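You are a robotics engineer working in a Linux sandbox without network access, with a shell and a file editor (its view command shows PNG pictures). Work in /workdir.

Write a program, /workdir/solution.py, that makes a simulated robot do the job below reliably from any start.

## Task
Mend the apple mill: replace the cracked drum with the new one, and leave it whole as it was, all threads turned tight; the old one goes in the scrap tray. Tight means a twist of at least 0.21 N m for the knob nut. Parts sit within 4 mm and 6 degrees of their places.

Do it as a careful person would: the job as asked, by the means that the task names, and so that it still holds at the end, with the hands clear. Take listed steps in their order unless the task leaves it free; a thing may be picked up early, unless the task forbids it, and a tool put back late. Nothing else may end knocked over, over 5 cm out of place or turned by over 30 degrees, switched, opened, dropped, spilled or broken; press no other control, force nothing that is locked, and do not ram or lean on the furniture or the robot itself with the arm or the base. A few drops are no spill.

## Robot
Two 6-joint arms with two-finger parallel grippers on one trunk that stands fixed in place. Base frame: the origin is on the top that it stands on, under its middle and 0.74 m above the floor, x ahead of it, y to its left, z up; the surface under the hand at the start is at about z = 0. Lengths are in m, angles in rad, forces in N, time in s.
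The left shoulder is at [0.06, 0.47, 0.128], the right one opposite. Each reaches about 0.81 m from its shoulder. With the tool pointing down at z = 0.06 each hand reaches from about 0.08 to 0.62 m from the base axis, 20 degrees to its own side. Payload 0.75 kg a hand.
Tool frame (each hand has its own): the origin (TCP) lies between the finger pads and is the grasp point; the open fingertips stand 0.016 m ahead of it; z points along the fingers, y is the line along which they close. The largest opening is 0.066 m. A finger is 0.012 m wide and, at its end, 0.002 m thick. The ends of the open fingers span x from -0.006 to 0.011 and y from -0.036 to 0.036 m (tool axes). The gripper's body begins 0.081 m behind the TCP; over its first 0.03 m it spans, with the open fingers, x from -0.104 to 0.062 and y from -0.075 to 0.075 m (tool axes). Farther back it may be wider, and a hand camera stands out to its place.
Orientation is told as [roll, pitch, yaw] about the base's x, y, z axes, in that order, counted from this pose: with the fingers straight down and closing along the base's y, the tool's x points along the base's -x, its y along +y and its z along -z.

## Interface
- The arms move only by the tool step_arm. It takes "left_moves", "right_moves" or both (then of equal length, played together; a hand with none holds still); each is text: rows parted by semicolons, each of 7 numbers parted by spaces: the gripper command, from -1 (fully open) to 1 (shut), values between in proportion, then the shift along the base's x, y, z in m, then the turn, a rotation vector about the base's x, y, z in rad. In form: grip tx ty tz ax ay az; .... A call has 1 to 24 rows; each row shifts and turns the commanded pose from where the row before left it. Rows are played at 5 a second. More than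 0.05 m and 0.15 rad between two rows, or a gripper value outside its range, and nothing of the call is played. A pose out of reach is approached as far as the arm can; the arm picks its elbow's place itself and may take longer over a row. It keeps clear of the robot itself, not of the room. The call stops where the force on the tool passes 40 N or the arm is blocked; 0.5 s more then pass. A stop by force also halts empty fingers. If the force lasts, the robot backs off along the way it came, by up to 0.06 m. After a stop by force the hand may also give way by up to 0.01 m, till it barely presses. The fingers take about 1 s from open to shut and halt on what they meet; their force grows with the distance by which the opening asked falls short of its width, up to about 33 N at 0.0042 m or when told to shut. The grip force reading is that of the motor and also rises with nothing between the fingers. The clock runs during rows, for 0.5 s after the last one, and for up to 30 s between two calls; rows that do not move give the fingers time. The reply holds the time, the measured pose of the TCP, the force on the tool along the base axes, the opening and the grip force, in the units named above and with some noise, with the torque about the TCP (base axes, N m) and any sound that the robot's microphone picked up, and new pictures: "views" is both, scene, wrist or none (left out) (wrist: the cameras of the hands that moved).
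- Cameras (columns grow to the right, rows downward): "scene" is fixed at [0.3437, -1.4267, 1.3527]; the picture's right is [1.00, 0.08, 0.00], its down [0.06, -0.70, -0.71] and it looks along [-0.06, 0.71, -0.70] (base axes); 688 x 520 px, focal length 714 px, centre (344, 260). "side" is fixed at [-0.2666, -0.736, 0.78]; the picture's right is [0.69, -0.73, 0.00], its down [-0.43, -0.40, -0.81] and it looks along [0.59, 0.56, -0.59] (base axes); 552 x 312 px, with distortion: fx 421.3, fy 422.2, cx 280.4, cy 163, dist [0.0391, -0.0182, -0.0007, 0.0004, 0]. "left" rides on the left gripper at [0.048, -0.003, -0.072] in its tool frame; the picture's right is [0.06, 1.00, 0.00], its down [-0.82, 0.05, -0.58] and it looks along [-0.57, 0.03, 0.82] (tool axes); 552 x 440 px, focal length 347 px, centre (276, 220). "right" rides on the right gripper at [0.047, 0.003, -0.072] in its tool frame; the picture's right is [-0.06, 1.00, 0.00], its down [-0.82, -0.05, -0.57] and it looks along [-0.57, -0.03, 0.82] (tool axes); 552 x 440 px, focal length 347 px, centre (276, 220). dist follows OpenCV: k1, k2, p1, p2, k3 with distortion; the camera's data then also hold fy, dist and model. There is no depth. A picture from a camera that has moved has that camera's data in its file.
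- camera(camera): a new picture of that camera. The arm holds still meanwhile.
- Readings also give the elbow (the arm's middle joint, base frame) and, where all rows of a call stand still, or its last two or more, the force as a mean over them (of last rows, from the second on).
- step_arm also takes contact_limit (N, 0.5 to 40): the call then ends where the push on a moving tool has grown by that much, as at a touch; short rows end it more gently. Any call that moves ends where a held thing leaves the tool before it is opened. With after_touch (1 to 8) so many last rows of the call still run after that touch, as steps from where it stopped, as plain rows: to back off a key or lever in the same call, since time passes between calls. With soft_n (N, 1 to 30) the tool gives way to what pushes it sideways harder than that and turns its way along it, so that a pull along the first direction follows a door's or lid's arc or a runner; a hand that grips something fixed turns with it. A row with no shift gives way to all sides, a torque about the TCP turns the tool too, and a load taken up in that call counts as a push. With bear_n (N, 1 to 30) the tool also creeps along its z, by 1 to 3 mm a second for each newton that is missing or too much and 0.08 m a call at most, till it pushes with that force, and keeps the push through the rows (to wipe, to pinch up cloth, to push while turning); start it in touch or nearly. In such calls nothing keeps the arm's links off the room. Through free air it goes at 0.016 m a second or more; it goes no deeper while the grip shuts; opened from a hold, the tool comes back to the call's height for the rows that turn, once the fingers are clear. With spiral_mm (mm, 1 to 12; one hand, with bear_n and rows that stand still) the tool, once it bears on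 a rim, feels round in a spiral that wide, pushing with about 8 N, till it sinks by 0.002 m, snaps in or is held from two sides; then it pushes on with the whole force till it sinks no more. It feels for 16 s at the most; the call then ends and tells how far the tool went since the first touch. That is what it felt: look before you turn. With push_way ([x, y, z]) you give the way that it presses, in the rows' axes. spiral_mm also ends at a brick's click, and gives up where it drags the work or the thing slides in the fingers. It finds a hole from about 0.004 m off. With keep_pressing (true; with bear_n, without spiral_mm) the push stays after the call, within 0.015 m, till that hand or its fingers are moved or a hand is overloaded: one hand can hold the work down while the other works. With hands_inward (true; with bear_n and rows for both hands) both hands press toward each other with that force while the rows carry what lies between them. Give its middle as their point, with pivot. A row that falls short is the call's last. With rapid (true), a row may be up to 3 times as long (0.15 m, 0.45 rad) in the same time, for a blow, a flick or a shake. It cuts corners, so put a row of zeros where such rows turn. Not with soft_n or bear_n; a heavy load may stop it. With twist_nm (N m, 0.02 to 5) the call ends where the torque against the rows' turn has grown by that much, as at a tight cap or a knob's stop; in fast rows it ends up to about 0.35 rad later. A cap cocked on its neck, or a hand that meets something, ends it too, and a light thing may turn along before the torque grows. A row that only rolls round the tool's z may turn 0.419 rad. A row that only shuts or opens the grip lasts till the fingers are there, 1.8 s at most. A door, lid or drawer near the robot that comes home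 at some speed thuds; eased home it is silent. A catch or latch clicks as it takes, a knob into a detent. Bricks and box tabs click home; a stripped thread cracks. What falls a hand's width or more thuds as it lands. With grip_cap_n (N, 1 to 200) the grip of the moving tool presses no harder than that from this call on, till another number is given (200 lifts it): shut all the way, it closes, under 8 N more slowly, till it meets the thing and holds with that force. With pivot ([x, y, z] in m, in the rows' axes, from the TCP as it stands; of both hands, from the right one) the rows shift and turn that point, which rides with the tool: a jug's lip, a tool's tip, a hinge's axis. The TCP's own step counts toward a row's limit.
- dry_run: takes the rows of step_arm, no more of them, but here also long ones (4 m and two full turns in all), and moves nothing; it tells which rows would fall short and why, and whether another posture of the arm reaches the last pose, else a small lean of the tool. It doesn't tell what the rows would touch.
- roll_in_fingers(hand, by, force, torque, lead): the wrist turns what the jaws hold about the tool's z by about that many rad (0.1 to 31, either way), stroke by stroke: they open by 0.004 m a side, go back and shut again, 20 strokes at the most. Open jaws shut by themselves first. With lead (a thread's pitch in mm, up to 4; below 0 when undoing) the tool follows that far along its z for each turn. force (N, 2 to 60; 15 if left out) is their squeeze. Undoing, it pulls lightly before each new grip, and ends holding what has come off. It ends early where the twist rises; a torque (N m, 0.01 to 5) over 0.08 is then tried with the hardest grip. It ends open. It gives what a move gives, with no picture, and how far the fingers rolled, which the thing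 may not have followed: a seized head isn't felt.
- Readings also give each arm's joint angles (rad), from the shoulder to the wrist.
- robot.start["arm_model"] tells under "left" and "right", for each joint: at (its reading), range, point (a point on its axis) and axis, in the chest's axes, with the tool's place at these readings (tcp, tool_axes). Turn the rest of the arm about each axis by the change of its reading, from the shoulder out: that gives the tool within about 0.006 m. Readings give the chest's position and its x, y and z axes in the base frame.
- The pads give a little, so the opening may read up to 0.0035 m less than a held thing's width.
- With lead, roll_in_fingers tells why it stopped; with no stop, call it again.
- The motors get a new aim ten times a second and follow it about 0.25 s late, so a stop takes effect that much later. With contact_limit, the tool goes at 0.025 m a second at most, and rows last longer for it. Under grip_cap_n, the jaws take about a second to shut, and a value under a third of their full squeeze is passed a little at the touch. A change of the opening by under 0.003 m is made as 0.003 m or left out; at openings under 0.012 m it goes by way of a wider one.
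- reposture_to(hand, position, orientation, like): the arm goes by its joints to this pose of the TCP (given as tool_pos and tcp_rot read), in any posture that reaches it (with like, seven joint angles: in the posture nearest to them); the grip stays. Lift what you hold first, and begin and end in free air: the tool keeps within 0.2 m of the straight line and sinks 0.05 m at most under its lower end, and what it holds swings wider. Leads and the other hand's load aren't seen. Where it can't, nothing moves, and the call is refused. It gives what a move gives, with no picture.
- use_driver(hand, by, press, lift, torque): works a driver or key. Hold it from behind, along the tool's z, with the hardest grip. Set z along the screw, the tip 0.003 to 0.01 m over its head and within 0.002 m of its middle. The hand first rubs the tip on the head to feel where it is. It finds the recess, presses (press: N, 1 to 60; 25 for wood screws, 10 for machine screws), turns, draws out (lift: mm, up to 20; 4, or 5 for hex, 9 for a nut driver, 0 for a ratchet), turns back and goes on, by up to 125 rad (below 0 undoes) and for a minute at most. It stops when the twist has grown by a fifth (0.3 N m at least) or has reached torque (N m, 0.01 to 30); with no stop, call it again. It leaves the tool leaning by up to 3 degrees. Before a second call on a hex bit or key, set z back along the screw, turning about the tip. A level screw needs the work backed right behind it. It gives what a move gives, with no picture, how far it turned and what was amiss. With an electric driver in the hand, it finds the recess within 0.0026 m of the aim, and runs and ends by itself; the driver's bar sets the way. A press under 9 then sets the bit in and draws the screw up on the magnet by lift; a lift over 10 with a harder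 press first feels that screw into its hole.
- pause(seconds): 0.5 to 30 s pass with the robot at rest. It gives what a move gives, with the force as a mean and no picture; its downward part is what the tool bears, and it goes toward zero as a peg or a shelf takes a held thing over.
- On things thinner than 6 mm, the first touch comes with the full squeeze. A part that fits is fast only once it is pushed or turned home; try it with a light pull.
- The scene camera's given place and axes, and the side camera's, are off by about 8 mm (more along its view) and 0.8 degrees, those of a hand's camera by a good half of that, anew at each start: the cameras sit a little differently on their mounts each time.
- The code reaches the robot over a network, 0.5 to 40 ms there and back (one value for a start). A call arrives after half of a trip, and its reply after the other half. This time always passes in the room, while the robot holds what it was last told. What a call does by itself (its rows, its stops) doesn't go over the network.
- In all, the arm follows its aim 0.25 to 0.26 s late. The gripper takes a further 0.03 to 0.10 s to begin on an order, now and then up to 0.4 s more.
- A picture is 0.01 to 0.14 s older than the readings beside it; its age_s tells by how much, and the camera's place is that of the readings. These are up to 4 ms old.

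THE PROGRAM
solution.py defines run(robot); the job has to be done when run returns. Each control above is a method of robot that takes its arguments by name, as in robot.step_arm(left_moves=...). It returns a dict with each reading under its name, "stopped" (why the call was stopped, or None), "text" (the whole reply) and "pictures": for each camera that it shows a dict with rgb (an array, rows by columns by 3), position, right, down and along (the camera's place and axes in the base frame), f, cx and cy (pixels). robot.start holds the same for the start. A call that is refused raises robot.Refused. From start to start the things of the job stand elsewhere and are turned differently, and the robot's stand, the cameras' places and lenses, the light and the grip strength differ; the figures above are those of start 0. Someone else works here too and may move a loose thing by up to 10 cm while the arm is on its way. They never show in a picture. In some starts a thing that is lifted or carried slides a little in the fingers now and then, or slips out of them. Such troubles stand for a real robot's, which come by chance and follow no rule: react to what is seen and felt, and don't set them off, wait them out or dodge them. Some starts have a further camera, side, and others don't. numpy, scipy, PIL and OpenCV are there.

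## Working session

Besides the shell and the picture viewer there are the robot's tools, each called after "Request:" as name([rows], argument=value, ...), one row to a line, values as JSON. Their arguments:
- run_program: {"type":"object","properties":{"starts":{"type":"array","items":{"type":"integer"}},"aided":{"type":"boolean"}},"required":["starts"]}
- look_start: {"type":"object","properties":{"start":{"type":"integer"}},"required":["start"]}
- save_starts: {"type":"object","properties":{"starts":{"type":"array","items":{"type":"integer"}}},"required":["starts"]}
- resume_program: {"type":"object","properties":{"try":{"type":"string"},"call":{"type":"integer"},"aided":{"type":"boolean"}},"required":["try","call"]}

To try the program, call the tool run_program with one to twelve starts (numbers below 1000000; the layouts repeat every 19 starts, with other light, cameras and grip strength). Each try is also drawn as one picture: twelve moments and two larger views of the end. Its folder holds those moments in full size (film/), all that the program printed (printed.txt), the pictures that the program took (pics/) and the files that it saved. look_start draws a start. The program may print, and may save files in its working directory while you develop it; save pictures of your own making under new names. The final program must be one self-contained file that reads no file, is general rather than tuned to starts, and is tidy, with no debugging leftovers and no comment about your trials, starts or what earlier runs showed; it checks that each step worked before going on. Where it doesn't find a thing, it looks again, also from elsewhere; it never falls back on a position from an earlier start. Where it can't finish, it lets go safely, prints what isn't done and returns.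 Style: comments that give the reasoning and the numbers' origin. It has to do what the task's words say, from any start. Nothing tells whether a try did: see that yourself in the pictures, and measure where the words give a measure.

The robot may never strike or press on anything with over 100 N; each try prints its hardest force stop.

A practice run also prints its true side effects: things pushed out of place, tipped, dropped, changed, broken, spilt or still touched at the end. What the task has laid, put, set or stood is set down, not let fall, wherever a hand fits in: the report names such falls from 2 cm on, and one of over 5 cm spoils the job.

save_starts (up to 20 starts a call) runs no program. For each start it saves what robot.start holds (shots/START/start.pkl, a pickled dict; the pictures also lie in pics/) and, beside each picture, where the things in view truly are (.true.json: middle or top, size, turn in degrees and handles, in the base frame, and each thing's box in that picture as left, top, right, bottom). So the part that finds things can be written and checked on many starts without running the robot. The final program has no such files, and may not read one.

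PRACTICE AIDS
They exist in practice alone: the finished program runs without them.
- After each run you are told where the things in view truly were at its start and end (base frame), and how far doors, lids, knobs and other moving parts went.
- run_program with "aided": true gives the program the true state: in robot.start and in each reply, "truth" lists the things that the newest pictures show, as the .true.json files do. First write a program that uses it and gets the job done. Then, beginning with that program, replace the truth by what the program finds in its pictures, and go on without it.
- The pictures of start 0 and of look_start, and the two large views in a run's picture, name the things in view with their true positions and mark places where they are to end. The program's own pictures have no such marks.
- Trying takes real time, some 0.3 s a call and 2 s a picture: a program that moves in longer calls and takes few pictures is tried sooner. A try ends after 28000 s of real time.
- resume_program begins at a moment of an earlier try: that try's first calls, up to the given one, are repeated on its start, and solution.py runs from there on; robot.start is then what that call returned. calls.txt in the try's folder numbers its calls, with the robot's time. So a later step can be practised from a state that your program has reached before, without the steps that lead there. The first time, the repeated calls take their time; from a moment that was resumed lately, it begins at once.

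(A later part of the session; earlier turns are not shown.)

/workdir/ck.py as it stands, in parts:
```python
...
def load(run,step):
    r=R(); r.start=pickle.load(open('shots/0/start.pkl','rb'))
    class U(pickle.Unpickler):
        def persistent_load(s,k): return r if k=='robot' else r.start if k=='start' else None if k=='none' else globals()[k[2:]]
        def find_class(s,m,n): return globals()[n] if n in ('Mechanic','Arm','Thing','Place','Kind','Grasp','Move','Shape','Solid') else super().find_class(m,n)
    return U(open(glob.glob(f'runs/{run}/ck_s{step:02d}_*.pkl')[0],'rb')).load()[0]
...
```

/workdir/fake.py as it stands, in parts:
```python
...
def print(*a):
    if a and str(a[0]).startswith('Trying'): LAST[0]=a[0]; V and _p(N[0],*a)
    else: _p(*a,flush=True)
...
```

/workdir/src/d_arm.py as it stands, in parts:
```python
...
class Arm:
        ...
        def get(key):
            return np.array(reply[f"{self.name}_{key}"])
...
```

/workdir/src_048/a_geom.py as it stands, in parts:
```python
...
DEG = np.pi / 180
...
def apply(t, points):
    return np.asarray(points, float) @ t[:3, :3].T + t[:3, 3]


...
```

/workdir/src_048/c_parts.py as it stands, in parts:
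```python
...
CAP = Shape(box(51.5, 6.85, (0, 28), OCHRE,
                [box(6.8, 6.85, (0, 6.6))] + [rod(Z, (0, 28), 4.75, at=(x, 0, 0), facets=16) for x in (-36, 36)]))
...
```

View /workdir/v/b.png

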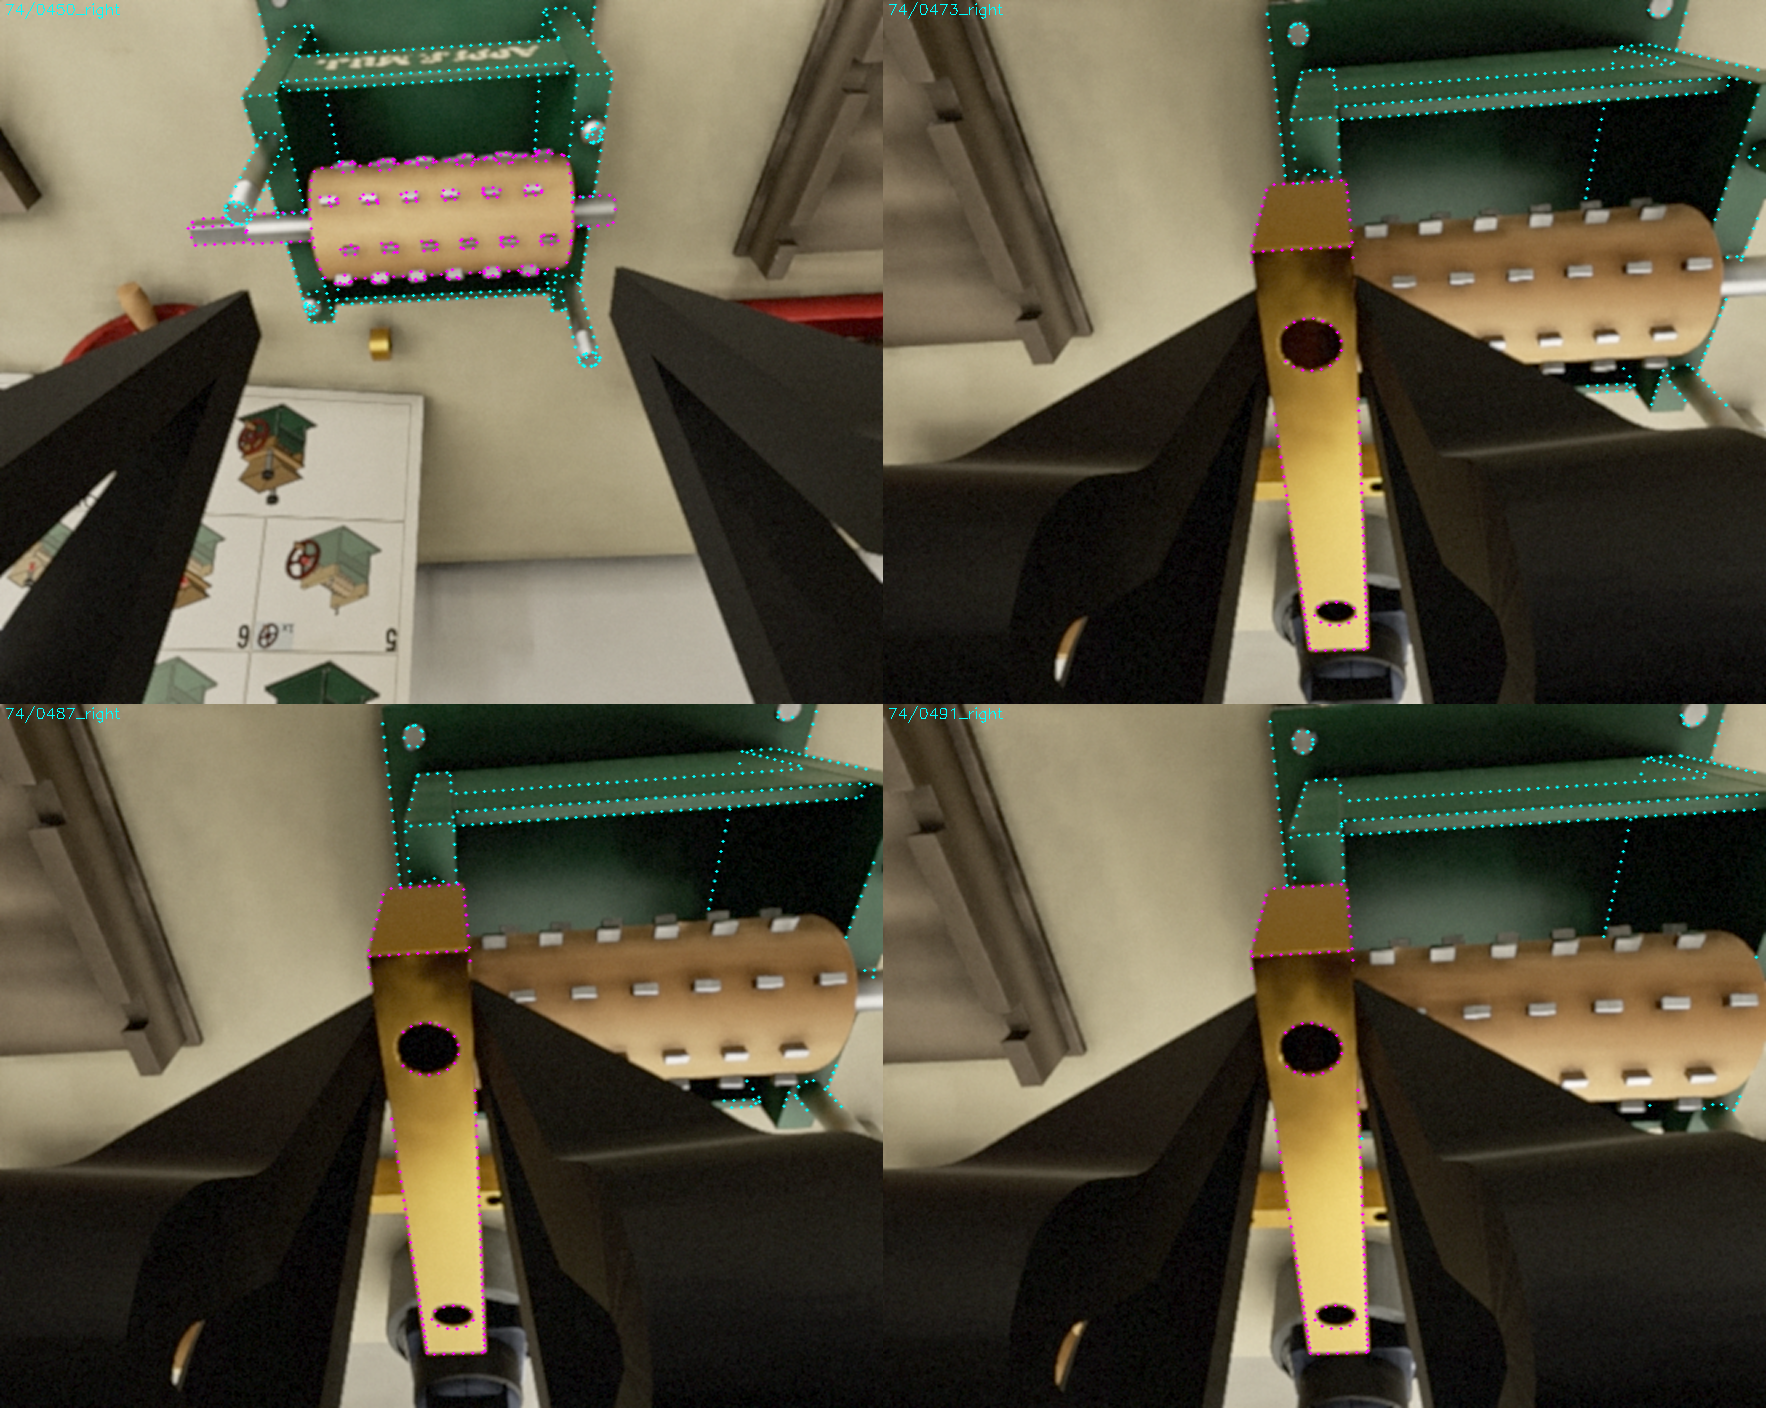

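View /workdir/v/a.png

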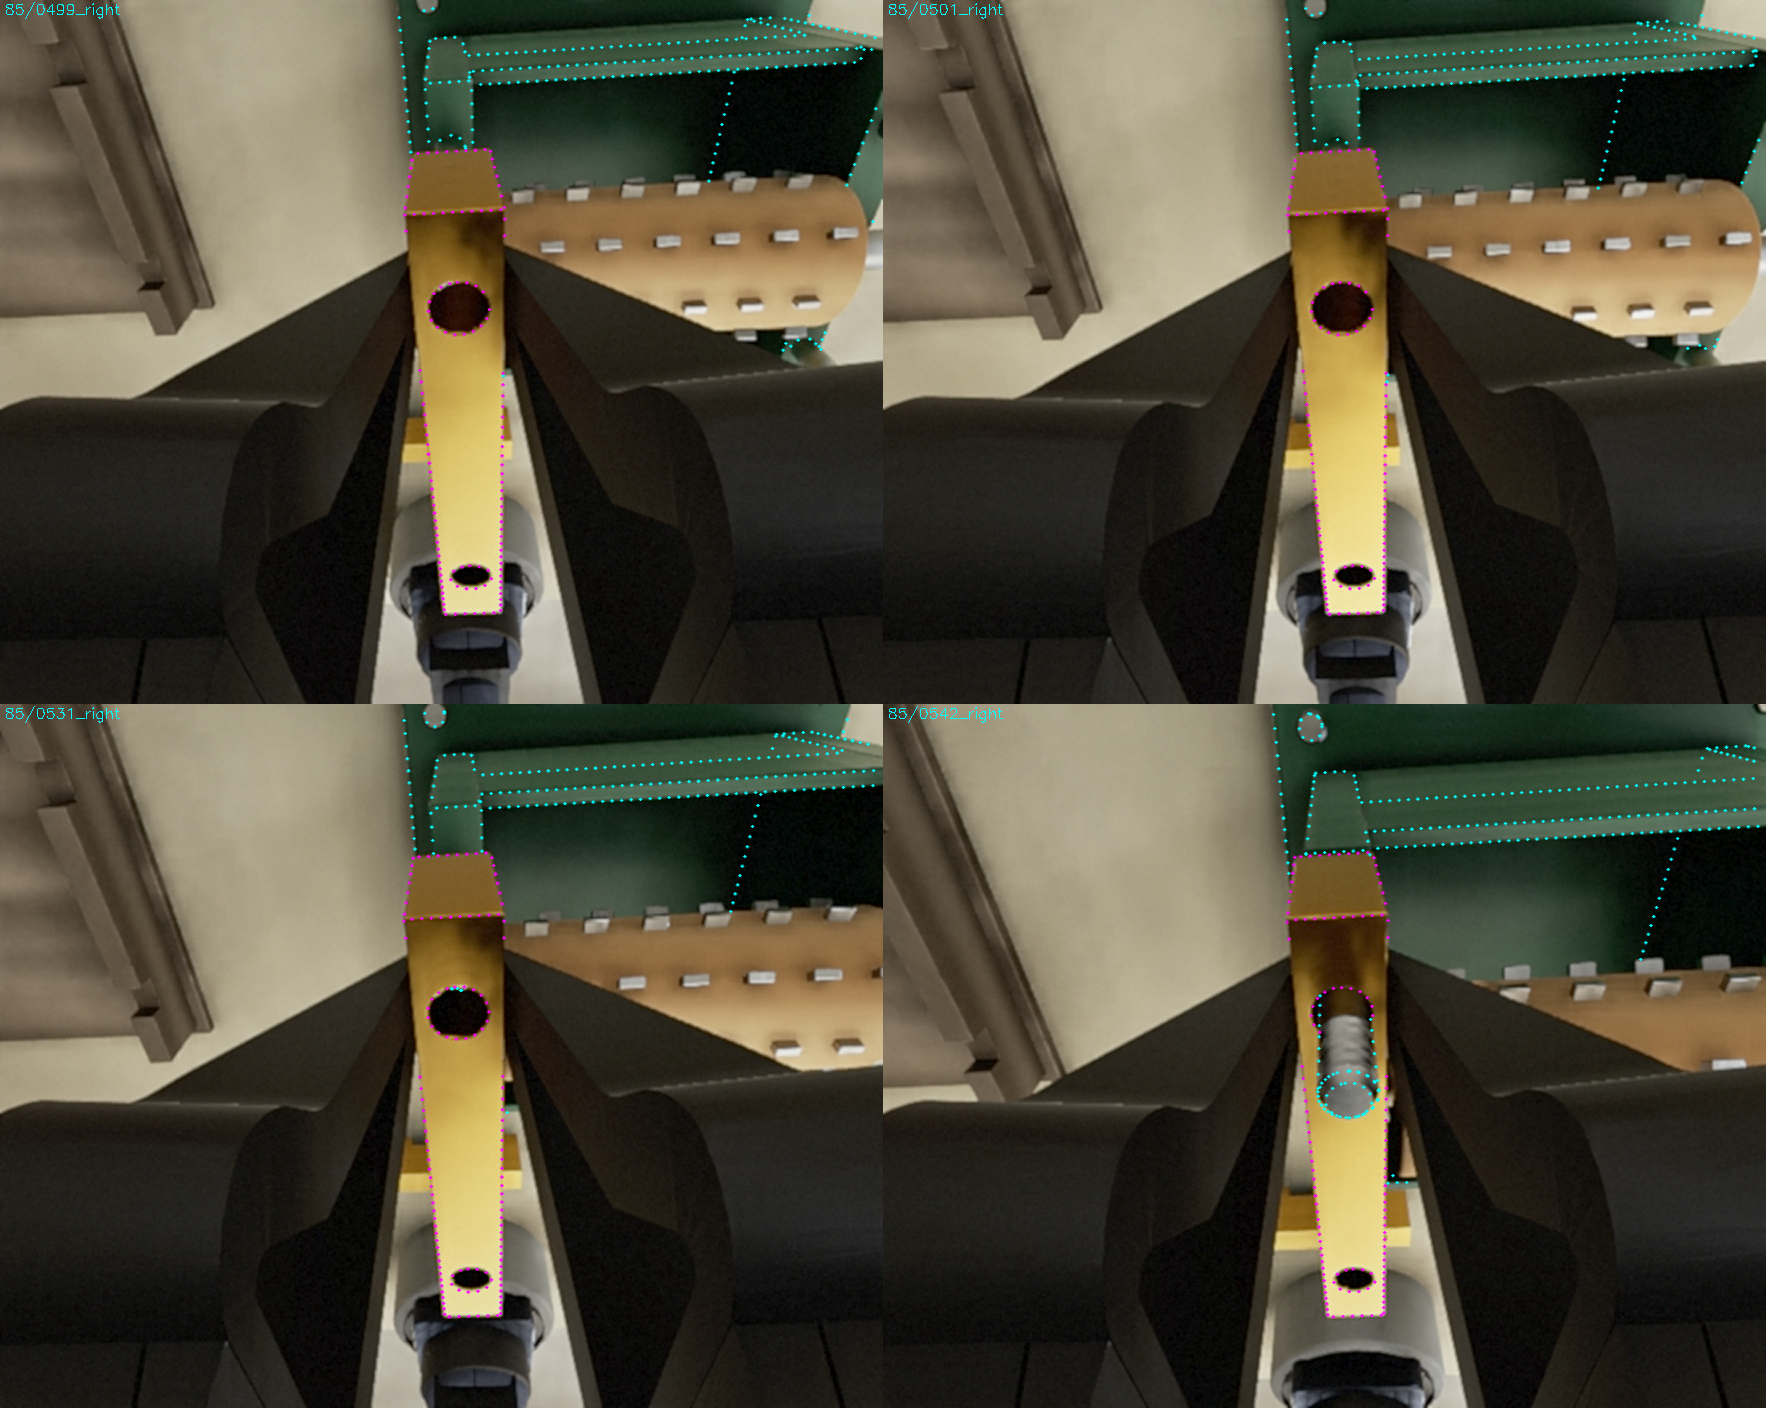

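```bash
cd /workdir; cat lib.py | head -50; cat > c1.py <<'EOF'
import sys,glob,pickle
from lib import *
run,a,b=sys.argv[1],int(sys.argv[2]),int(sys.argv[3])
for f in sorted(glob.glob(f'runs/{run}/view_*.pkl')):
    n=int(f.split('view_')[1][:4])
    if not a<=n<=b: continue
    d=pickle.load(open(f,'rb'))
    fits=[x for x in d['fits'] if x['shape']=='CAP']
    if not fits: continue
    p=fits[-1]['pose']; 
    ts=[t for t in d['truth'] if t['name']=='bearing cap']
    c=apply(p,CAP.middle); t=min(ts,key=lambda t:np.linalg.norm(np.array(t['centre'])*1000-d['m']-c))
    print(n,'hole',np.round(apply(p,[36,0,0]),1),'far',np.round(apply(p,[-36,0,0]),1),'rot',np.round(Rotation.from_matrix(p[:3,:3]).as_euler('xyz')/DEG,1),'true',np.round(np.array(t['centre'])*1000-d['m'],1),t['yaw'],t.get('tilt'),'tool',np.round(d['tool'][:3,3],1))
EOF
python3 c1.py 055_start74 466 546
```

```text
import glob,os
_d=os.path.dirname(os.path.abspath(__file__))
for _f in sorted(glob.glob(_d+'/src/*.py')): exec(compile(open(_f).read(),_f,'exec'))
np.set_printoptions(precision=2,suppress=True,linewidth=200)
import json,pickle,time
from PIL import Image
def loadpic(path):
    c=json.load(open(path+'.json')); c['rgb']=np.array(Image.open(path+'.png').convert('RGB')); return c
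def overlay(view,outs,scale=2,crop=None,gamma=0.7):
    im=(255*(view.rgb/255.)**gamma).astype(np.uint8); im=cv2.resize(im,None,fx=scale,fy=scale,interpolation=cv2.INTER_CUBIC)
    cols=[(0,255,255),(255,0,255),(0,255,0),(60,60,255),(255,255,255)]
    for k,o in enumerate(outs):
        px=o if isinstance(o,np.ndarray) else o.pixels
        for p in px:
            q=(p+.5)*scale-.5; cv2.circle(im,(int(q[0]*8),int(q[1]*8)),8,cols[k%5],-1,cv2.LINE_AA,3)
    if crop: im=im[int(crop[1]*scale):int(crop[3]*scale),int(crop[0]*scale):int(crop[2]*scale)]
    return im

def loadview(run,n,tint=None):
    f=sorted(glob.glob(f'{_d}/runs/{run}/view_{int(n):04d}_*.pkl') or glob.glob(f'{_d}/runs/{run}*/view_{int(n):04d}_*.pkl'))[0]; d=pickle.load(open(f,'rb'))
    rgb=cv2.imdecode(d['png'],1); C=d['camera']
    v=View(dict(rgb=rgb,f=d['f'],cx=d['centre'][0]+.5,cy=d['centre'][1]+.5,position=C[:3,3]/1000,right=C[:3,0],down=C[:3,1],along=C[:3,2]),np.r_[d.get('tint',(0,0)),0][:3] if tint is None else tint); v.camera=C
    v.blind=np.unpackbits(d['blind'])[:v.blind.size].reshape(v.blind.shape)>0; v.d=d; v.name=f.split('/')[-1][5:-4]
    return v
def d6(c): return np.r_[c[:3], c[3:] / DEG]
def label(im,t):
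    im=np.ascontiguousarray(im); cv2.putText(im,t,(4,14),0,.5,(0,255,255),1); return im
466 hole [ 33.9  59.4 168.2] far [-38.1  59.6 169.4] rot [ 0.2  1.  -0.2] true [ -3.  59. 182.] -90.0 1 tool [ 25.2  59.4 191.4]
473 hole [ 37.9  58.4 142.8] far [-34.1  58.8 142.8] rot [ 0.1  0.  -0.4] true [  0.  58. 156.] -90.0 0 tool [ 29.6  58.4 166.4]
479 hole [ 34.4  58.2 147.5] far [-37.6  57.7 147.2] rot [ 0.3 -0.2  0.4] true [ -3.  58. 160.] -89.0 1 tool [ 26.4  58.3 170.8]
485 hole [ 36.3  58.2 145.4] far [-35.7  58.  145.3] rot [ 0.3 -0.1  0.1] true [ -1.  58. 158.] -90.0 0 tool [ 28.1  58.3 168.7]
487 hole [ 36.8  58.  135.3] far [-35.2  58.2 135.2] rot [ 0.1 -0.1 -0.1] true [ -1.  58. 148.] -90.0 0 tool [ 28.8  58.3 158.6]
489 hole [ 36.9  58.2 127.2] far [-35.1  58.3 127. ] rot [ 0.1 -0.1 -0. ] true [ -1.  58. 140.] -90.0 0 tool [ 29.   58.1 150.5]
491 hole [ 36.9  58.4 126.7] far [-35.1  58.4 125.9] rot [ 0.9 -0.6  0. ] true [ -1.  58. 139.] -90.0 1 tool [ 28.2  57.9 150. ]
494 hole [ 36.8  57.3 126.7] far [-35.2  57.4 126.5] rot [ 1.  -0.2 -0.1] true [ -1.  57. 140.] -90.0 1 tool [ 28.7  57.8 149.7]
497 hole [ 37.3  58.  119.9] far [-34.7  57.9 119.9] rot [-0.5  0.   0.1] true [  0.  58. 133.] -90.0 1 tool [ 29.1  57.9 143.2]
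499 hole [ 37.   58.5 113.7] far [-35.   58.3 113.7] rot [-0.4 -0.   0.1] true [ -1.  58. 126.] -90.0 0 tool [ 28.9  58.4 136.4]
501 hole [ 37.3  57.3 114.7] far [-34.7  57.3 113.9] rot [ 1.3 -0.6  0. ] true [  0.  58. 126.] -90.0 1 tool [ 28.8  58.  137.5]
504 hole [ 38.   56.7 113. ] far [-34.   56.6 114.2] rot [0.5 0.9 0.1] true [  1.  57. 126.] -90.0 1 tool [ 30.1  56.7 136.7]
507 hole [ 38.   56.8 113.3] far [-34.   56.7 114.1] rot [0.3 0.7 0.1] true [  1.  57. 126.] -90.0 1 tool [ 29.4  56.5 136. ]
510 hole [ 37.1  56.7 112.9] far [-34.9  56.3 114. ] rot [0.1 0.9 0.2] true [  0.  57. 126.] -90.0 0 tool [ 28.9  56.9 135.8]
513 hole [ 37.6  57.7 112.8] far [-34.4  58.2 114.6] rot [ 0.3  1.4 -0.4] true [  0.  59. 126.] -90.0 2 tool [ 28.9  57.6 135.2]
516 hole [ 37.7  56.6 113.2] far [-34.3  56.3 114.7] rot [0.5 1.2 0.3] true [  0.  57. 126.] -90.0 1 tool [ 28.7  56.7 135.4]
519 hole [ 36.9  57.1 114.1] far [-35.1  56.8 113.8] rot [ 0.9 -0.2  0.2] true [ -1.  58. 126.] -90.0 0 tool [ 27.5  57.1 136.1]
522 hole [ 37.7  57.4 113.1] far [-34.3  57.1 114.2] rot [0.6 0.9 0.3] true [  0.  58. 126.] -90.0 1 tool [ 28.4  57.2 135.4]
525 hole [ 37.8  57.5 112.9] far [-34.2  58.  114.2] rot [-0.   1.1 -0.4] true [  0.  59. 126.] -90.0 2 tool [ 28.2  57.7 134.7]
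528 hole [ 37.3  56.3 114.6] far [-34.7  56.2 114. ] rot [ 0.9 -0.4  0.1] true [  0.  57. 126.] -90.0 0 tool [ 27.3  56.5 135.3]
531 hole [ 37.8  57.3 113.5] far [-34.2  57.  114.5] rot [0.1 0.8 0.3] true [  0.  58. 126.] -90.0 1 tool [ 28.1  57.7 135. ]
534 hole [ 36.9  57.1 114.5] far [-35.   56.8 113.6] rot [ 0.6 -0.7  0.2] true [  0.  58. 126.] -90.0 0 tool [ 27.1  57.  135.4]
537 hole [ 37.5  57.5 113.6] far [-34.5  57.5 114.3] rot [-0.1  0.5 -0. ] true [  0.  58. 126.] -90.0 1 tool [ 27.3  57.8 135. ]
540 hole [ 36.9  56.6 114.3] far [-35.1  57.  113.7] rot [ 1.1 -0.5 -0.4] true [  0.  58. 126.] -90.0 1 tool [ 26.8  56.7 135.3]
543 hole [ 37.6  56.6 113.5] far [-34.4  56.2 114.3] rot [0.3 0.6 0.3] true [  0.  57. 126.] -89.0 1 tool [ 27.4  56.7 134.6]
546 hole [ 37.7  57.6 113.6] far [-34.3  58.2 114.3] rot [ 0.5  0.5 -0.5] true [  0.  59. 126.] -90.0 1 tool [ 27.7  57.8 134.4]
```

```bash
cd /workdir; ./lg.sh 055_start85 492 545 "CHECKP\|roll \|push" | cut -c1-150; cat src/f_watch.py
```

```text
492 mill r ok 0.66/151 jump [1.2 0.1 0.1 -0.0 0.3 -0.3]
492 held cap ok 0.74/122 0.75 d [0.1 0.0 -1.9 0.0 0.1 0.3] err [2.0 0.6 0.9] y-90.0 t0 
499 mill r ok 0.71/115 jump [0.2 -0.0 -0.1 -0.0 0.2 0.1]
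499 held cap ok 0.72/119 0.73 d [-0.0 -0.1 0.1 0.1 0.1 -0.0] err [1.7 -0.1 0.6] y-90.0 t0 
501 mill r ok 0.72/111 jump [-0.1 -0.2 0.1 0.0 0.0 0.1]
501 held cap ok 0.74/121 0.74 d [0.0 0.1 -0.0 -0.2 0.0 -0.0] err [1.8 0.1 0.5] y-90.0 t1 
507 mill r ok 0.68/111 jump [0.2 0.1 -0.2 0.0 -0.0 -0.0]
507 held cap ok 0.75/123 0.75 d [0.0 -0.1 0.0 0.1 0.0 -0.0] err [1.9 0.5 0.5] y-90.0 t1 
513 mill r ok 0.71/117 jump [-0.2 -0.1 0.1 -0.0 -0.0 -0.0]
513 held cap ok 0.75/124 0.76 d [-0.0 -0.0 0.0 -0.0 0.0 0.0] err [1.7 0.7 0.7] y-90.0 t1 
519 mill r ok 0.71/119 jump [0.1 0.1 0.1 -0.0 0.0 0.0]
519 held cap ok 0.75/123 0.77 d [-0.0 0.1 0.0 -0.1 0.0 -0.0] err [1.4 0.6 1.0] y-90.0 t0 
521 mill r ok 0.74/113 jump [0.1 -0.1 -0.1 0.0 0.1 0.0]
521 held cap ok 0.75/123 0.75 d [0.0 -0.0 -0.0 0.0 0.0 -0.0] err [2.2 0.2 0.5] y-90.0 t1 
525 mill r ok 0.74/118 jump [-0.1 0.3 -0.0 0.0 -0.1 -0.1]
525 held cap ok 0.73/121 0.74 d [0.0 0.0 -0.0 -0.1 0.0 -0.0] err [2.1 0.0 0.6] y-90.0 t0 
527 mill r ok 0.75/109 jump [-0.1 -0.2 -0.1 -0.0 0.0 0.0]
527 held cap ok 0.76/123 0.76 d [-0.0 0.0 0.1 -0.1 -0.0 -0.0] err [2.0 -0.2 1.3] y-90.0 t1 
529 mill r ok 0.67/100 jump [-0.1 0.0 0.2 0.0 -0.2 0.0]
529 held cap ok 0.77/126 0.78 d [0.1 0.0 -0.0 -0.0 0.1 -0.0] err [2.0 -0.3 0.7] y-90.0 t0 
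531 mill r ok 0.68/102 jump [0.0 -0.0 0.1 0.0 0.0 0.0]
531 held cap ok 0.78/127 0.80 d [-0.0 0.1 0.0 -0.2 -0.0 0.0] err [2.0 -0.3 0.5] y-90.0 t1 
534 mill r ok 0.62/98 jump [0.0 -0.1 -0.1 0.1 0.0 0.0]
534 held cap ok 0.76/127 0.77 d [-0.0 -0.0 0.1 0.0 -0.1 -0.0] err [1.9 -0.1 1.3] y-90.0 t0 
536 mill r ok 0.62/117 jump [-0.2 0.1 -0.1 -0.2 0.1 -0.1]
536 held cap ok 0.79/134 0.81 d [0.1 -0.1 -0.1 0.3 0.2 0.0] err [2.0 0.5 0.4] y-90.0 t0 
538 mill r ok 0.60/119 jump [-0.0 -0.2 1.3 0.2 -0.3 0.2]
538 held cap ok 0.78/128 0.78 d [0.1 -0.0 -0.0 0.2 0.3 0.0] err [1.3 0.3 2.3] y-90.0 t0 
540 mill r ok 0.59/124 jump [0.5 0.1 0.9 -0.1 0.4 0.0]
540 held cap ok 0.73/121 0.78 d [-0.1 -0.1 0.2 0.2 -0.7 0.0] err [2.3 0.2 3.3] y-90.0 t0 
542 mill r ok 0.63/135 jump [0.3 -0.3 0.4 -0.1 0.0 -0.1]
542 held cap ok 0.76/125 0.77 d [0.1 0.1 -0.4 -0.0 0.6 -0.0] err [2.2 0.6 3.3] y-90.0 t1 
545 mill r ok 0.63/136 jump [0.1 0.0 -0.1 -0.0 0.2 0.0]
545 held cap ok 0.81/130 0.80 d [-0.3 -0.0 -0.1 0.2 -0.5 -0.1] err [1.7 -0.4 3.6] y-90.0 t0 


# ------------------------------------------------------------------ finding and following things

# How far a thing is usually off where it should be: in its seat, by the play there; on the
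# table, by how it was let go; in the hand (tool axes), by what flat pads leave free.
SEATED = spread(0.5, 0.4)
LYING = spread((2.5, 2.5, 1), (0.4, 0.4, 3))
IN_HAND = spread((1, 0.5, 1), (1, 2, 0.7))
# A part that is truly there has an edge along about two thirds of its outline.  A fit that may
# roam finds chance edges along up to half of it, and so has to be better.
LEAST_MERIT, LEAST_ROAMING_MERIT = 0.42, 0.53


class Lost(Trouble):
    """A thing that is not where it was; it is marked to be searched for."""

    def __init__(self, thing):
        super().__init__(f"the {thing.name} is not where it was")
        thing.lost = True


class Watcher(Bench):
    """Keeps what is known of the things true to the pictures."""

    def sight_mill(self, arm, view, doubted=None):
        """Corrects what the arm believes of itself, and with it the view's camera."""
        firm = [self.frame] + [part for part in (*self.caps, self.hopper) if part is not doubted and self.is_home(part)]
        seen = locate(view, joined(firm), SAME, 2 * view.doubt_at(SAME), self.bodies(firm))
        if seen.share < 0.5 or seen.count < 25:
            return False
        arm.learn(view, seen)
        view.doubt = carried(seen.cov, SAME, view.camera)
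        return True

    def is_home(self, thing):
        """Is it in its seat in the mill, with some of the task's 4 mm and 6 degrees to spare?"""
        if thing.holder or not self.in_mill(thing):
            return False
        seat = thing.place.seat
        shift, twist = change_to(thing.pose, seat).reshape(2, 3)
        axis = seat[:3, :3] @ thing.kind.axis
        if not axis.any():
            return np.linalg.norm(shift) < 3.3 and np.linalg.norm(twist) < 4 * DEG
        return np.linalg.norm(shift) < 3.3 and thing.pose[:3, :3] @ thing.kind.axis @ axis > np.cos(4 * DEG)

    def expected(self, view, thing):
        """Where a thing should show in a view, how far it may be off in the usual way, and how
        much farther after a slide or a push."""
        if thing.holder:
            where = thing.holder.tool @ thing.gripped
            cov = carried(IN_HAND, thing.holder.tool, where)
            more = 15 * cov + spread(2, 1)
        elif self.is_home(thing):
            # Only its slide along its axis and its roll are kept from the last look.
            seat = thing.place.seat
            axis = seat[:3, :3] @ thing.kind.axis
            where = nudged(seat, (change_to(thing.pose, seat).reshape(2, 3) @ np.outer(axis, axis)).ravel())
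            cov, more = SEATED + view.doubt_at(where), spread(4, 3)
        else:
            # The table tells a thing's tilt better than a picture does, unless it lies on something else.
            where = thing.kind.levelled(thing.pose) if thing.kind.ways else flattened(thing.pose)
            tilt = 3 if where is thing.pose else 0.3
            cov, more = LYING + view.doubt_at(where), spread((10, 10, 3), (tilt, tilt, 10))
        axis = where[:3, :3] @ thing.kind.axis
        free = np.kron(np.diag([1.0, 4 * DEG]) ** 2, np.outer(axis, axis))
        return where, cov + free, more + 15 * free

    def follow(self, view, thing, doubting=False):
        """Fits a thing where it should be, and again with room for a slide or a push, which is
        believed only if it fits clearly better.  What is home in the mill stays there, and is
        doubted only on request.  Tells whether the thing was seen."""
        (where, cov, more), shape, others = self.expected(view, thing), thing.kind.shape, self.bodies([thing])
        spins, home = [SAME] if thing.sure else thing.kind.spins, self.is_home(thing)
        telltale = None if thing.sure else thing.kind.telltale

        def worth(fit):
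            return fit.merit + (0.5 * locate(view, telltale, fit.pose, fit.cov, [*others, (shape, fit.pose)]).merit if telltale else 0)

        seen = usual = max((locate(view, shape, where @ spin, cov, others) for spin in spins), key=worth)
        if doubting or not home:
            unusual = locate(view, shape, where if thing.sure else usual.pose, cov + more, others)
            if unusual.merit > max(usual.merit + (0.15 if home else 0.08), LEAST_ROAMING_MERIT):
                seen = unusual
        if seen.merit < LEAST_MERIT:
            return False
        found = min((seen.pose @ twin for twin in thing.kind.twins), key=lambda alike: apart(alike, where)[1])
        thing.pose = inv(thing.holder.tool) @ found if thing.holder else found
        if thing.holder and (seen is not usual or not thing.sure):
            thing.gripped = thing.pose
        thing.sure, thing.lost = True, False
        return True

    def watch(self, arm, thing):
        """One look for all that a step depends on: the mill, what the hand holds, and the thing
        that it goes to.  What sits in the mill may be too hidden to be seen; a loose thing has to show."""
        view = arm.look()
        if self.in_mill(thing):
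            self.sight_mill(arm, view)
        if arm.held and not self.follow(view, arm.held):
            arm.held.lost = True
        if thing not in (None, self.frame) and not self.follow(view, thing) and not (self.is_home(thing) or thing.faint):
            raise Lost(thing)
        return view

    def watch_table(self, arm, spot):
        """Sees that nothing has been moved to where the held part is to stand."""
        view, thing = self.watch(arm, None), arm.held
        reach = np.linalg.norm((apply(spot, thing.kind.shape.corners) - spot[:3, 3])[:, :2], axis=1).max() + 20
        cells = np.mgrid[-reach:reach:3, -reach:reach:3, 0:1].T[0]
        points = (cells + spot[:3, 3] * (1, 1, 0)).reshape(-1, 3)
        pixels = view.project(points)[0]
        strange = (sample(view.looks[OTHER], pixels[None])[0] < 128) & view.shows(pixels) & np.isinf(view.cast(pixels, self.bodies())[0])
        strange = strange.reshape(cells.shape[:2]) & (np.linalg.norm(cells, axis=2) < reach)
        # A known thing may show a few mm beside its place; the smallest part leaves 15 cells after that is pared off.
        if cv2.erode(np.uint8(strange), None).sum() > 10:
            self.shunned = np.vstack([self.shunned, points[strange.ravel()]])
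            raise Stopped(f"something lies where the {thing.name} was to stand")

    def vantages(self, thing, guess, nearest):
        """Poses from which a hand has a good view of a thing at a guessed pose, each from
        another side.  A hand that holds something looks past it."""
        shape, points = thing.kind.shape, self.obstacles([arm.held for arm in self.arms])
        # What has to show is its skin, and its outermost corners whichever way round it lies.
        corners = np.vstack([apply(spin, shape.corners) for spin in thing.kind.spins])
        outermost = corners[(corners @ np.mgrid[-1:2, -1:2, -1:2].reshape(3, -1)).argmax(0)]
        marks = apply(guess, np.vstack([shape.skin[0][::len(shape.skin[0]) // 30], outermost]))
        target, options = (marks.min(0) + marks.max(0)) / 2, []
        for arm, heading, slant in itertools.product(self.arms, range(0, 360, 30), (10, 30, 45)):
            for aside, farther in itertools.product((-24, 24) if arm.held else (0,), (0, 50, 110)):
                tool = looking(target, nearest + farther, heading, slant, aside)
                if np.isfinite(arm.effort(tool)) and self.clearance(points, arm, tool, arm.opening, arm.held) > 25:
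                    camera = tool @ arm.mount
                    eye, (right, down, along) = camera[:3, 3], apply(inv(camera), marks).T
                    # The picture's borders, and the open fingers in its lower corners.
                    cut = (abs(right) > np.where(down > -0.2 * along, 0.27, 0.75) * along) | (down < -0.6 * along)
                    hidden = np.any([cut] + [other.cast(apply(inv(where), eye), (marks - eye) @ where[:3, :3])[0] < 0.98
                                             for other, where in self.bodies([thing, arm.held])], 0)
                    # A view from straight above tells little of a thing's height.
                    cost = arm.effort(tool) + 20 * hidden.mean() + farther / 50 + (slant < 20) + apart(tool, arm.tool)[0] / 300
                    options.append((cost, arm, heading, tool))
                    if not cut.any():
                        break
        used = []
        for _, arm, heading, tool in sorted(options, key=lambda option: option[0]):
            if all(abs(wrapped(heading - other, 360)) > 50 for other in used) and self.route(arm, tool):
                used.append(heading)
                yield arm, tool

    def sees(self, arm, thing):
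        """A look with no trust in where a thing was put."""
        view = arm.look()
        if self.in_mill(thing):
            self.sight_mill(arm, view, thing)
        if not self.follow(view, thing, doubting=True):
            return False
        thing.place = thing.place_at(thing.pose)
        return True

    def inspect(self, thing):
        """A close look, which also tells which way round a thing lies."""
        for arm, tool in itertools.islice(self.vantages(thing, thing.pose, 110 + 1.4 * thing.kind.shape.radius), 2):
            self.travel(arm, tool)
            if self.sees(arm, thing):
                return
        raise Lost(thing)

    @staticmethod
    def best_fit(shape, guesses, views, others, fallen=False):
        """Of some rough poses, the one that comes to fit the views best; None if none fits them.
        Less is known of a fallen part's height and tilt, and less is asked of it, as a close look follows."""
        best, most, level = (None, LEAST_MERIT - 0.05, 7) if fallen else (None, LEAST_MERIT, 3)
        for where in guesses:
            # A guess is good to a few cells of the chart that it was taken from.
            cov, seen = spread([max(shape.radius / 12, 5)] * 2 + [level], (level, level, 7)), []
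            # Each view starts from what the one before it found, so they have to agree.
            for view in sorted(views, key=lambda view: -len(Outline(view, shape, where, others).points))[:3]:
                seen.append(locate(view, shape, where, cov + view.doubt_at(where), others))
                if seen[-1].merit > LEAST_MERIT:
                    where, cov = seen[-1].pose, seen[-1].cov + view.doubt_at(where) + SEATED
            merit = np.average([fit.merit for fit in seen], weights=[fit.count / max(fit.share, 0.01) + 1 for fit in seen])
            if merit > most and not is_buried(shape, where, others):
                best, most = where, merit
        return best

    def find(self, thing, views, middle, radius, below=()):
        """Looks for a thing on the table within `radius` of `middle`.  One that may have fallen is
        also looked for at the poses `below` its last one, and lying any way up."""
        shape, others = thing.kind.shape, self.bodies([thing])
        guesses = likely_poses(views, shape, thing.kind.rests, middle, radius, others, 6)
        if below:
            guesses += below + tumbled_poses(views, shape, middle, radius, others, 6)
        found = self.best_fit(shape, guesses, views, others, bool(below))
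        if found is None:
            return False
        if thing.pose is not None:
            found = min((found @ alike for alike in thing.kind.alikes), key=lambda where: apart(where, thing.pose)[1])
        thing.pose = found if thing.kind.ways else flattened(found)
        thing.place, thing.sure, thing.lost = thing.place_at(found), False, False
        return True

    def search(self, thing):
        """Looks for a thing that was moved or has fallen: round its last place first, from side
        after side, and then all over the table."""
        last, place, views = thing.pose, thing.place, []

        def turns_up(*region):
            if self.find(thing, views, *region):
                with suppress(Lost):
                    self.inspect(thing)
            if thing.sure:
                thing.faint = apart(thing.pose, last)[0] < 8
            else:
                thing.pose, thing.place, thing.lost = last, place, True
            return thing.sure

        # What fell may have stayed on anything below where it was.
        thing.sure, height = False, apply(last, thing.kind.shape.corners)[:, 2].min()
        below = [shifted(last, -fall * Z) for fall in np.arange(0, max(height - 5, 1), 10)]
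        for arm, tool in self.vantages(thing, below[len(below) // 2], 280 + thing.kind.shape.radius):
            self.travel(arm, tool)
            views.append(arm.look())
            if len(views) > 1 and turns_up(last[:3, 3] * (1, 1, 0), 170, below):
                return
        views += [view for arm in self.arms for turn_by in (0, 50) for view in self.sweep(arm, turn_by)]
        if not turns_up(apply(self.trunk.pose, 300 * X), 500):
            self.patience -= PATIENCE // 4
            raise Trouble(f"the {thing.name} is nowhere to be seen")

    def make_sure(self, thing):
        """Learns where a thing is: by a close look, and if that misses it by a search."""
        if not thing.lost:
            with suppress(Lost):
                return self.inspect(thing)
        if thing.place and not self.in_mill(thing):
            # It has most likely gone along with what it sits in.
            self.make_sure(thing.place.host)
        self.search(thing)

    def near_hands(self):
        """The low loose things that a push of 10 cm could have brought into a hand's way."""
        return [thing for thing in (*self.parts, self.new_drum, self.block, self.stand)
                if not (thing.holder or thing.place or thing.pose is None)
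                and any(np.linalg.norm((thing.pose - arm.tool)[:2, 3]) < 170 + thing.kind.shape.radius for arm in self.arms)]

    # -- the first look round

    def find_mill(self):
        """Puts the robot roughly into the mill's frame, by the fixed cameras; if they fail, again
        with the arms out of their way, and last by the hands' own."""
        mill, robot = joined([self.frame, *self.parts]), [(ROBOT, SAME)]
        pictures = {name: picture for name, picture in self.robot.start["pictures"].items() if name in ("scene", "side")}
        for attempt in range(3):
            views = [View(picture, View(picture).table_tint()) for picture in pictures.values()]
            if attempt == 2:
                views = [view for arm in self.arms for view in self.sweep(arm, 0)]
            guesses = likely_poses(views, mill, [SAME], (300, 0), 450, robot, 6)
            found = self.best_fit(mill, [guess @ side for guess in guesses for side in turns(Z, 90)], views, robot)
            if found is not None:
                self.trunk.pose = inv(flattened(found))
                return
            for arm in self.arms:
                arm.slide(self.aside(arm), 25)
            pictures = {name: self.robot.camera(camera=name)["pictures"][name] for name in pictures}
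        raise Trouble("the mill is nowhere to be seen")

    def glance(self, arm, target, distance, heading, slant):
        """A view from high up, with the heading counted in the robot's frame."""
        self.travel(arm, arm.within_reach(looking(target, distance, heading + yaw_of(self.trunk.pose) / DEG, slant)))
        view = arm.look()
        arm.tint = arm.tint + 0.3 * view.table_tint(self.trunk.pose)
        return view

    def calibrate(self, arm):
        """Views of the mill from several sides, till three in a row agree."""
        arm.begin(self.trunk.pose)
        views, agreed = [], 0
        for heading, slant in ((90, 25), (45, 30), (130, 30), (70, 12), (110, 35), (20, 25), (150, 15), (90, 35)):
            views.append(self.glance(arm, 70 * Z, 390, -arm.side * heading, slant))
            arm.seat_camera()
            arm.place_camera(views[-1])
            agreed = agreed + 1 if self.sight_mill(arm, views[-1]) else 0
            if agreed == 3:
                return views
            if not agreed:
                arm.begin(self.trunk.pose)
        raise Trouble(f"the {arm.name} hand's camera does not make out the mill")

    def sweep(self, arm, turn_by):
        """Views that together cover an arm's half of the table."""
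        return [self.glance(arm, apply(self.trunk.pose, (x, arm.side * y, 0)), 470, arm.side * (heading + turn_by), slant)
                for x, y, heading, slant in ((470, 260, 0, 30), (300, 260, 0, 15), (110, 200, -150, 25))]

    def survey(self):
        self.find_mill()
        for arm in self.arms:
            arm.begin(self.trunk.pose)
            arm.anchor()
        for _ in range(2):
            views = {arm: self.calibrate(arm) + self.sweep(arm, 0) for arm in self.arms}
            # But for its wheel, which an arm may have hidden so far, the mill is the same from both ends.
            if any(locate(view, WHEEL, *self.expected(view, self.wheel)[:2], self.bodies([self.wheel])).merit > LEAST_MERIT
                   for view in sum(views.values(), [])):
                break
            self.trunk.pose = turned(Z, 180) @ self.trunk.pose
        else:
            raise Trouble("the mill's handwheel is nowhere to be seen")
        # By now both shoulders are known to a few mm, and the trunk stands between them.
        left, right = (apply(arm.base, arm.shoulder) for arm in self.arms)
        facing = turned(Z, np.arctan2(right[0] - left[0], left[1] - right[1]) / DEG)
        self.trunk.pose = pose((left + right) / 2 * (1, 1, 0)) @ facing @ pose(-self.arms[0].shoulder * X)
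        for turn_by in (50, None):
            for arm in self.arms:
                for view in views[arm]:
                    arm.place_camera(view)
            for thing in self.loose:
                if thing.pose is None:
                    self.find(thing, sum(views.values(), []), apply(self.trunk.pose, 300 * X), 500)
            if turn_by is None or all(thing.pose is not None for thing in self.loose):
                break
            for arm in self.arms:
                views[arm] += self.sweep(arm, turn_by)
        for thing in (self.tray, self.new_drum):
            if thing.pose is None:
                raise Trouble(f"the {thing.name} is nowhere to be seen")
```

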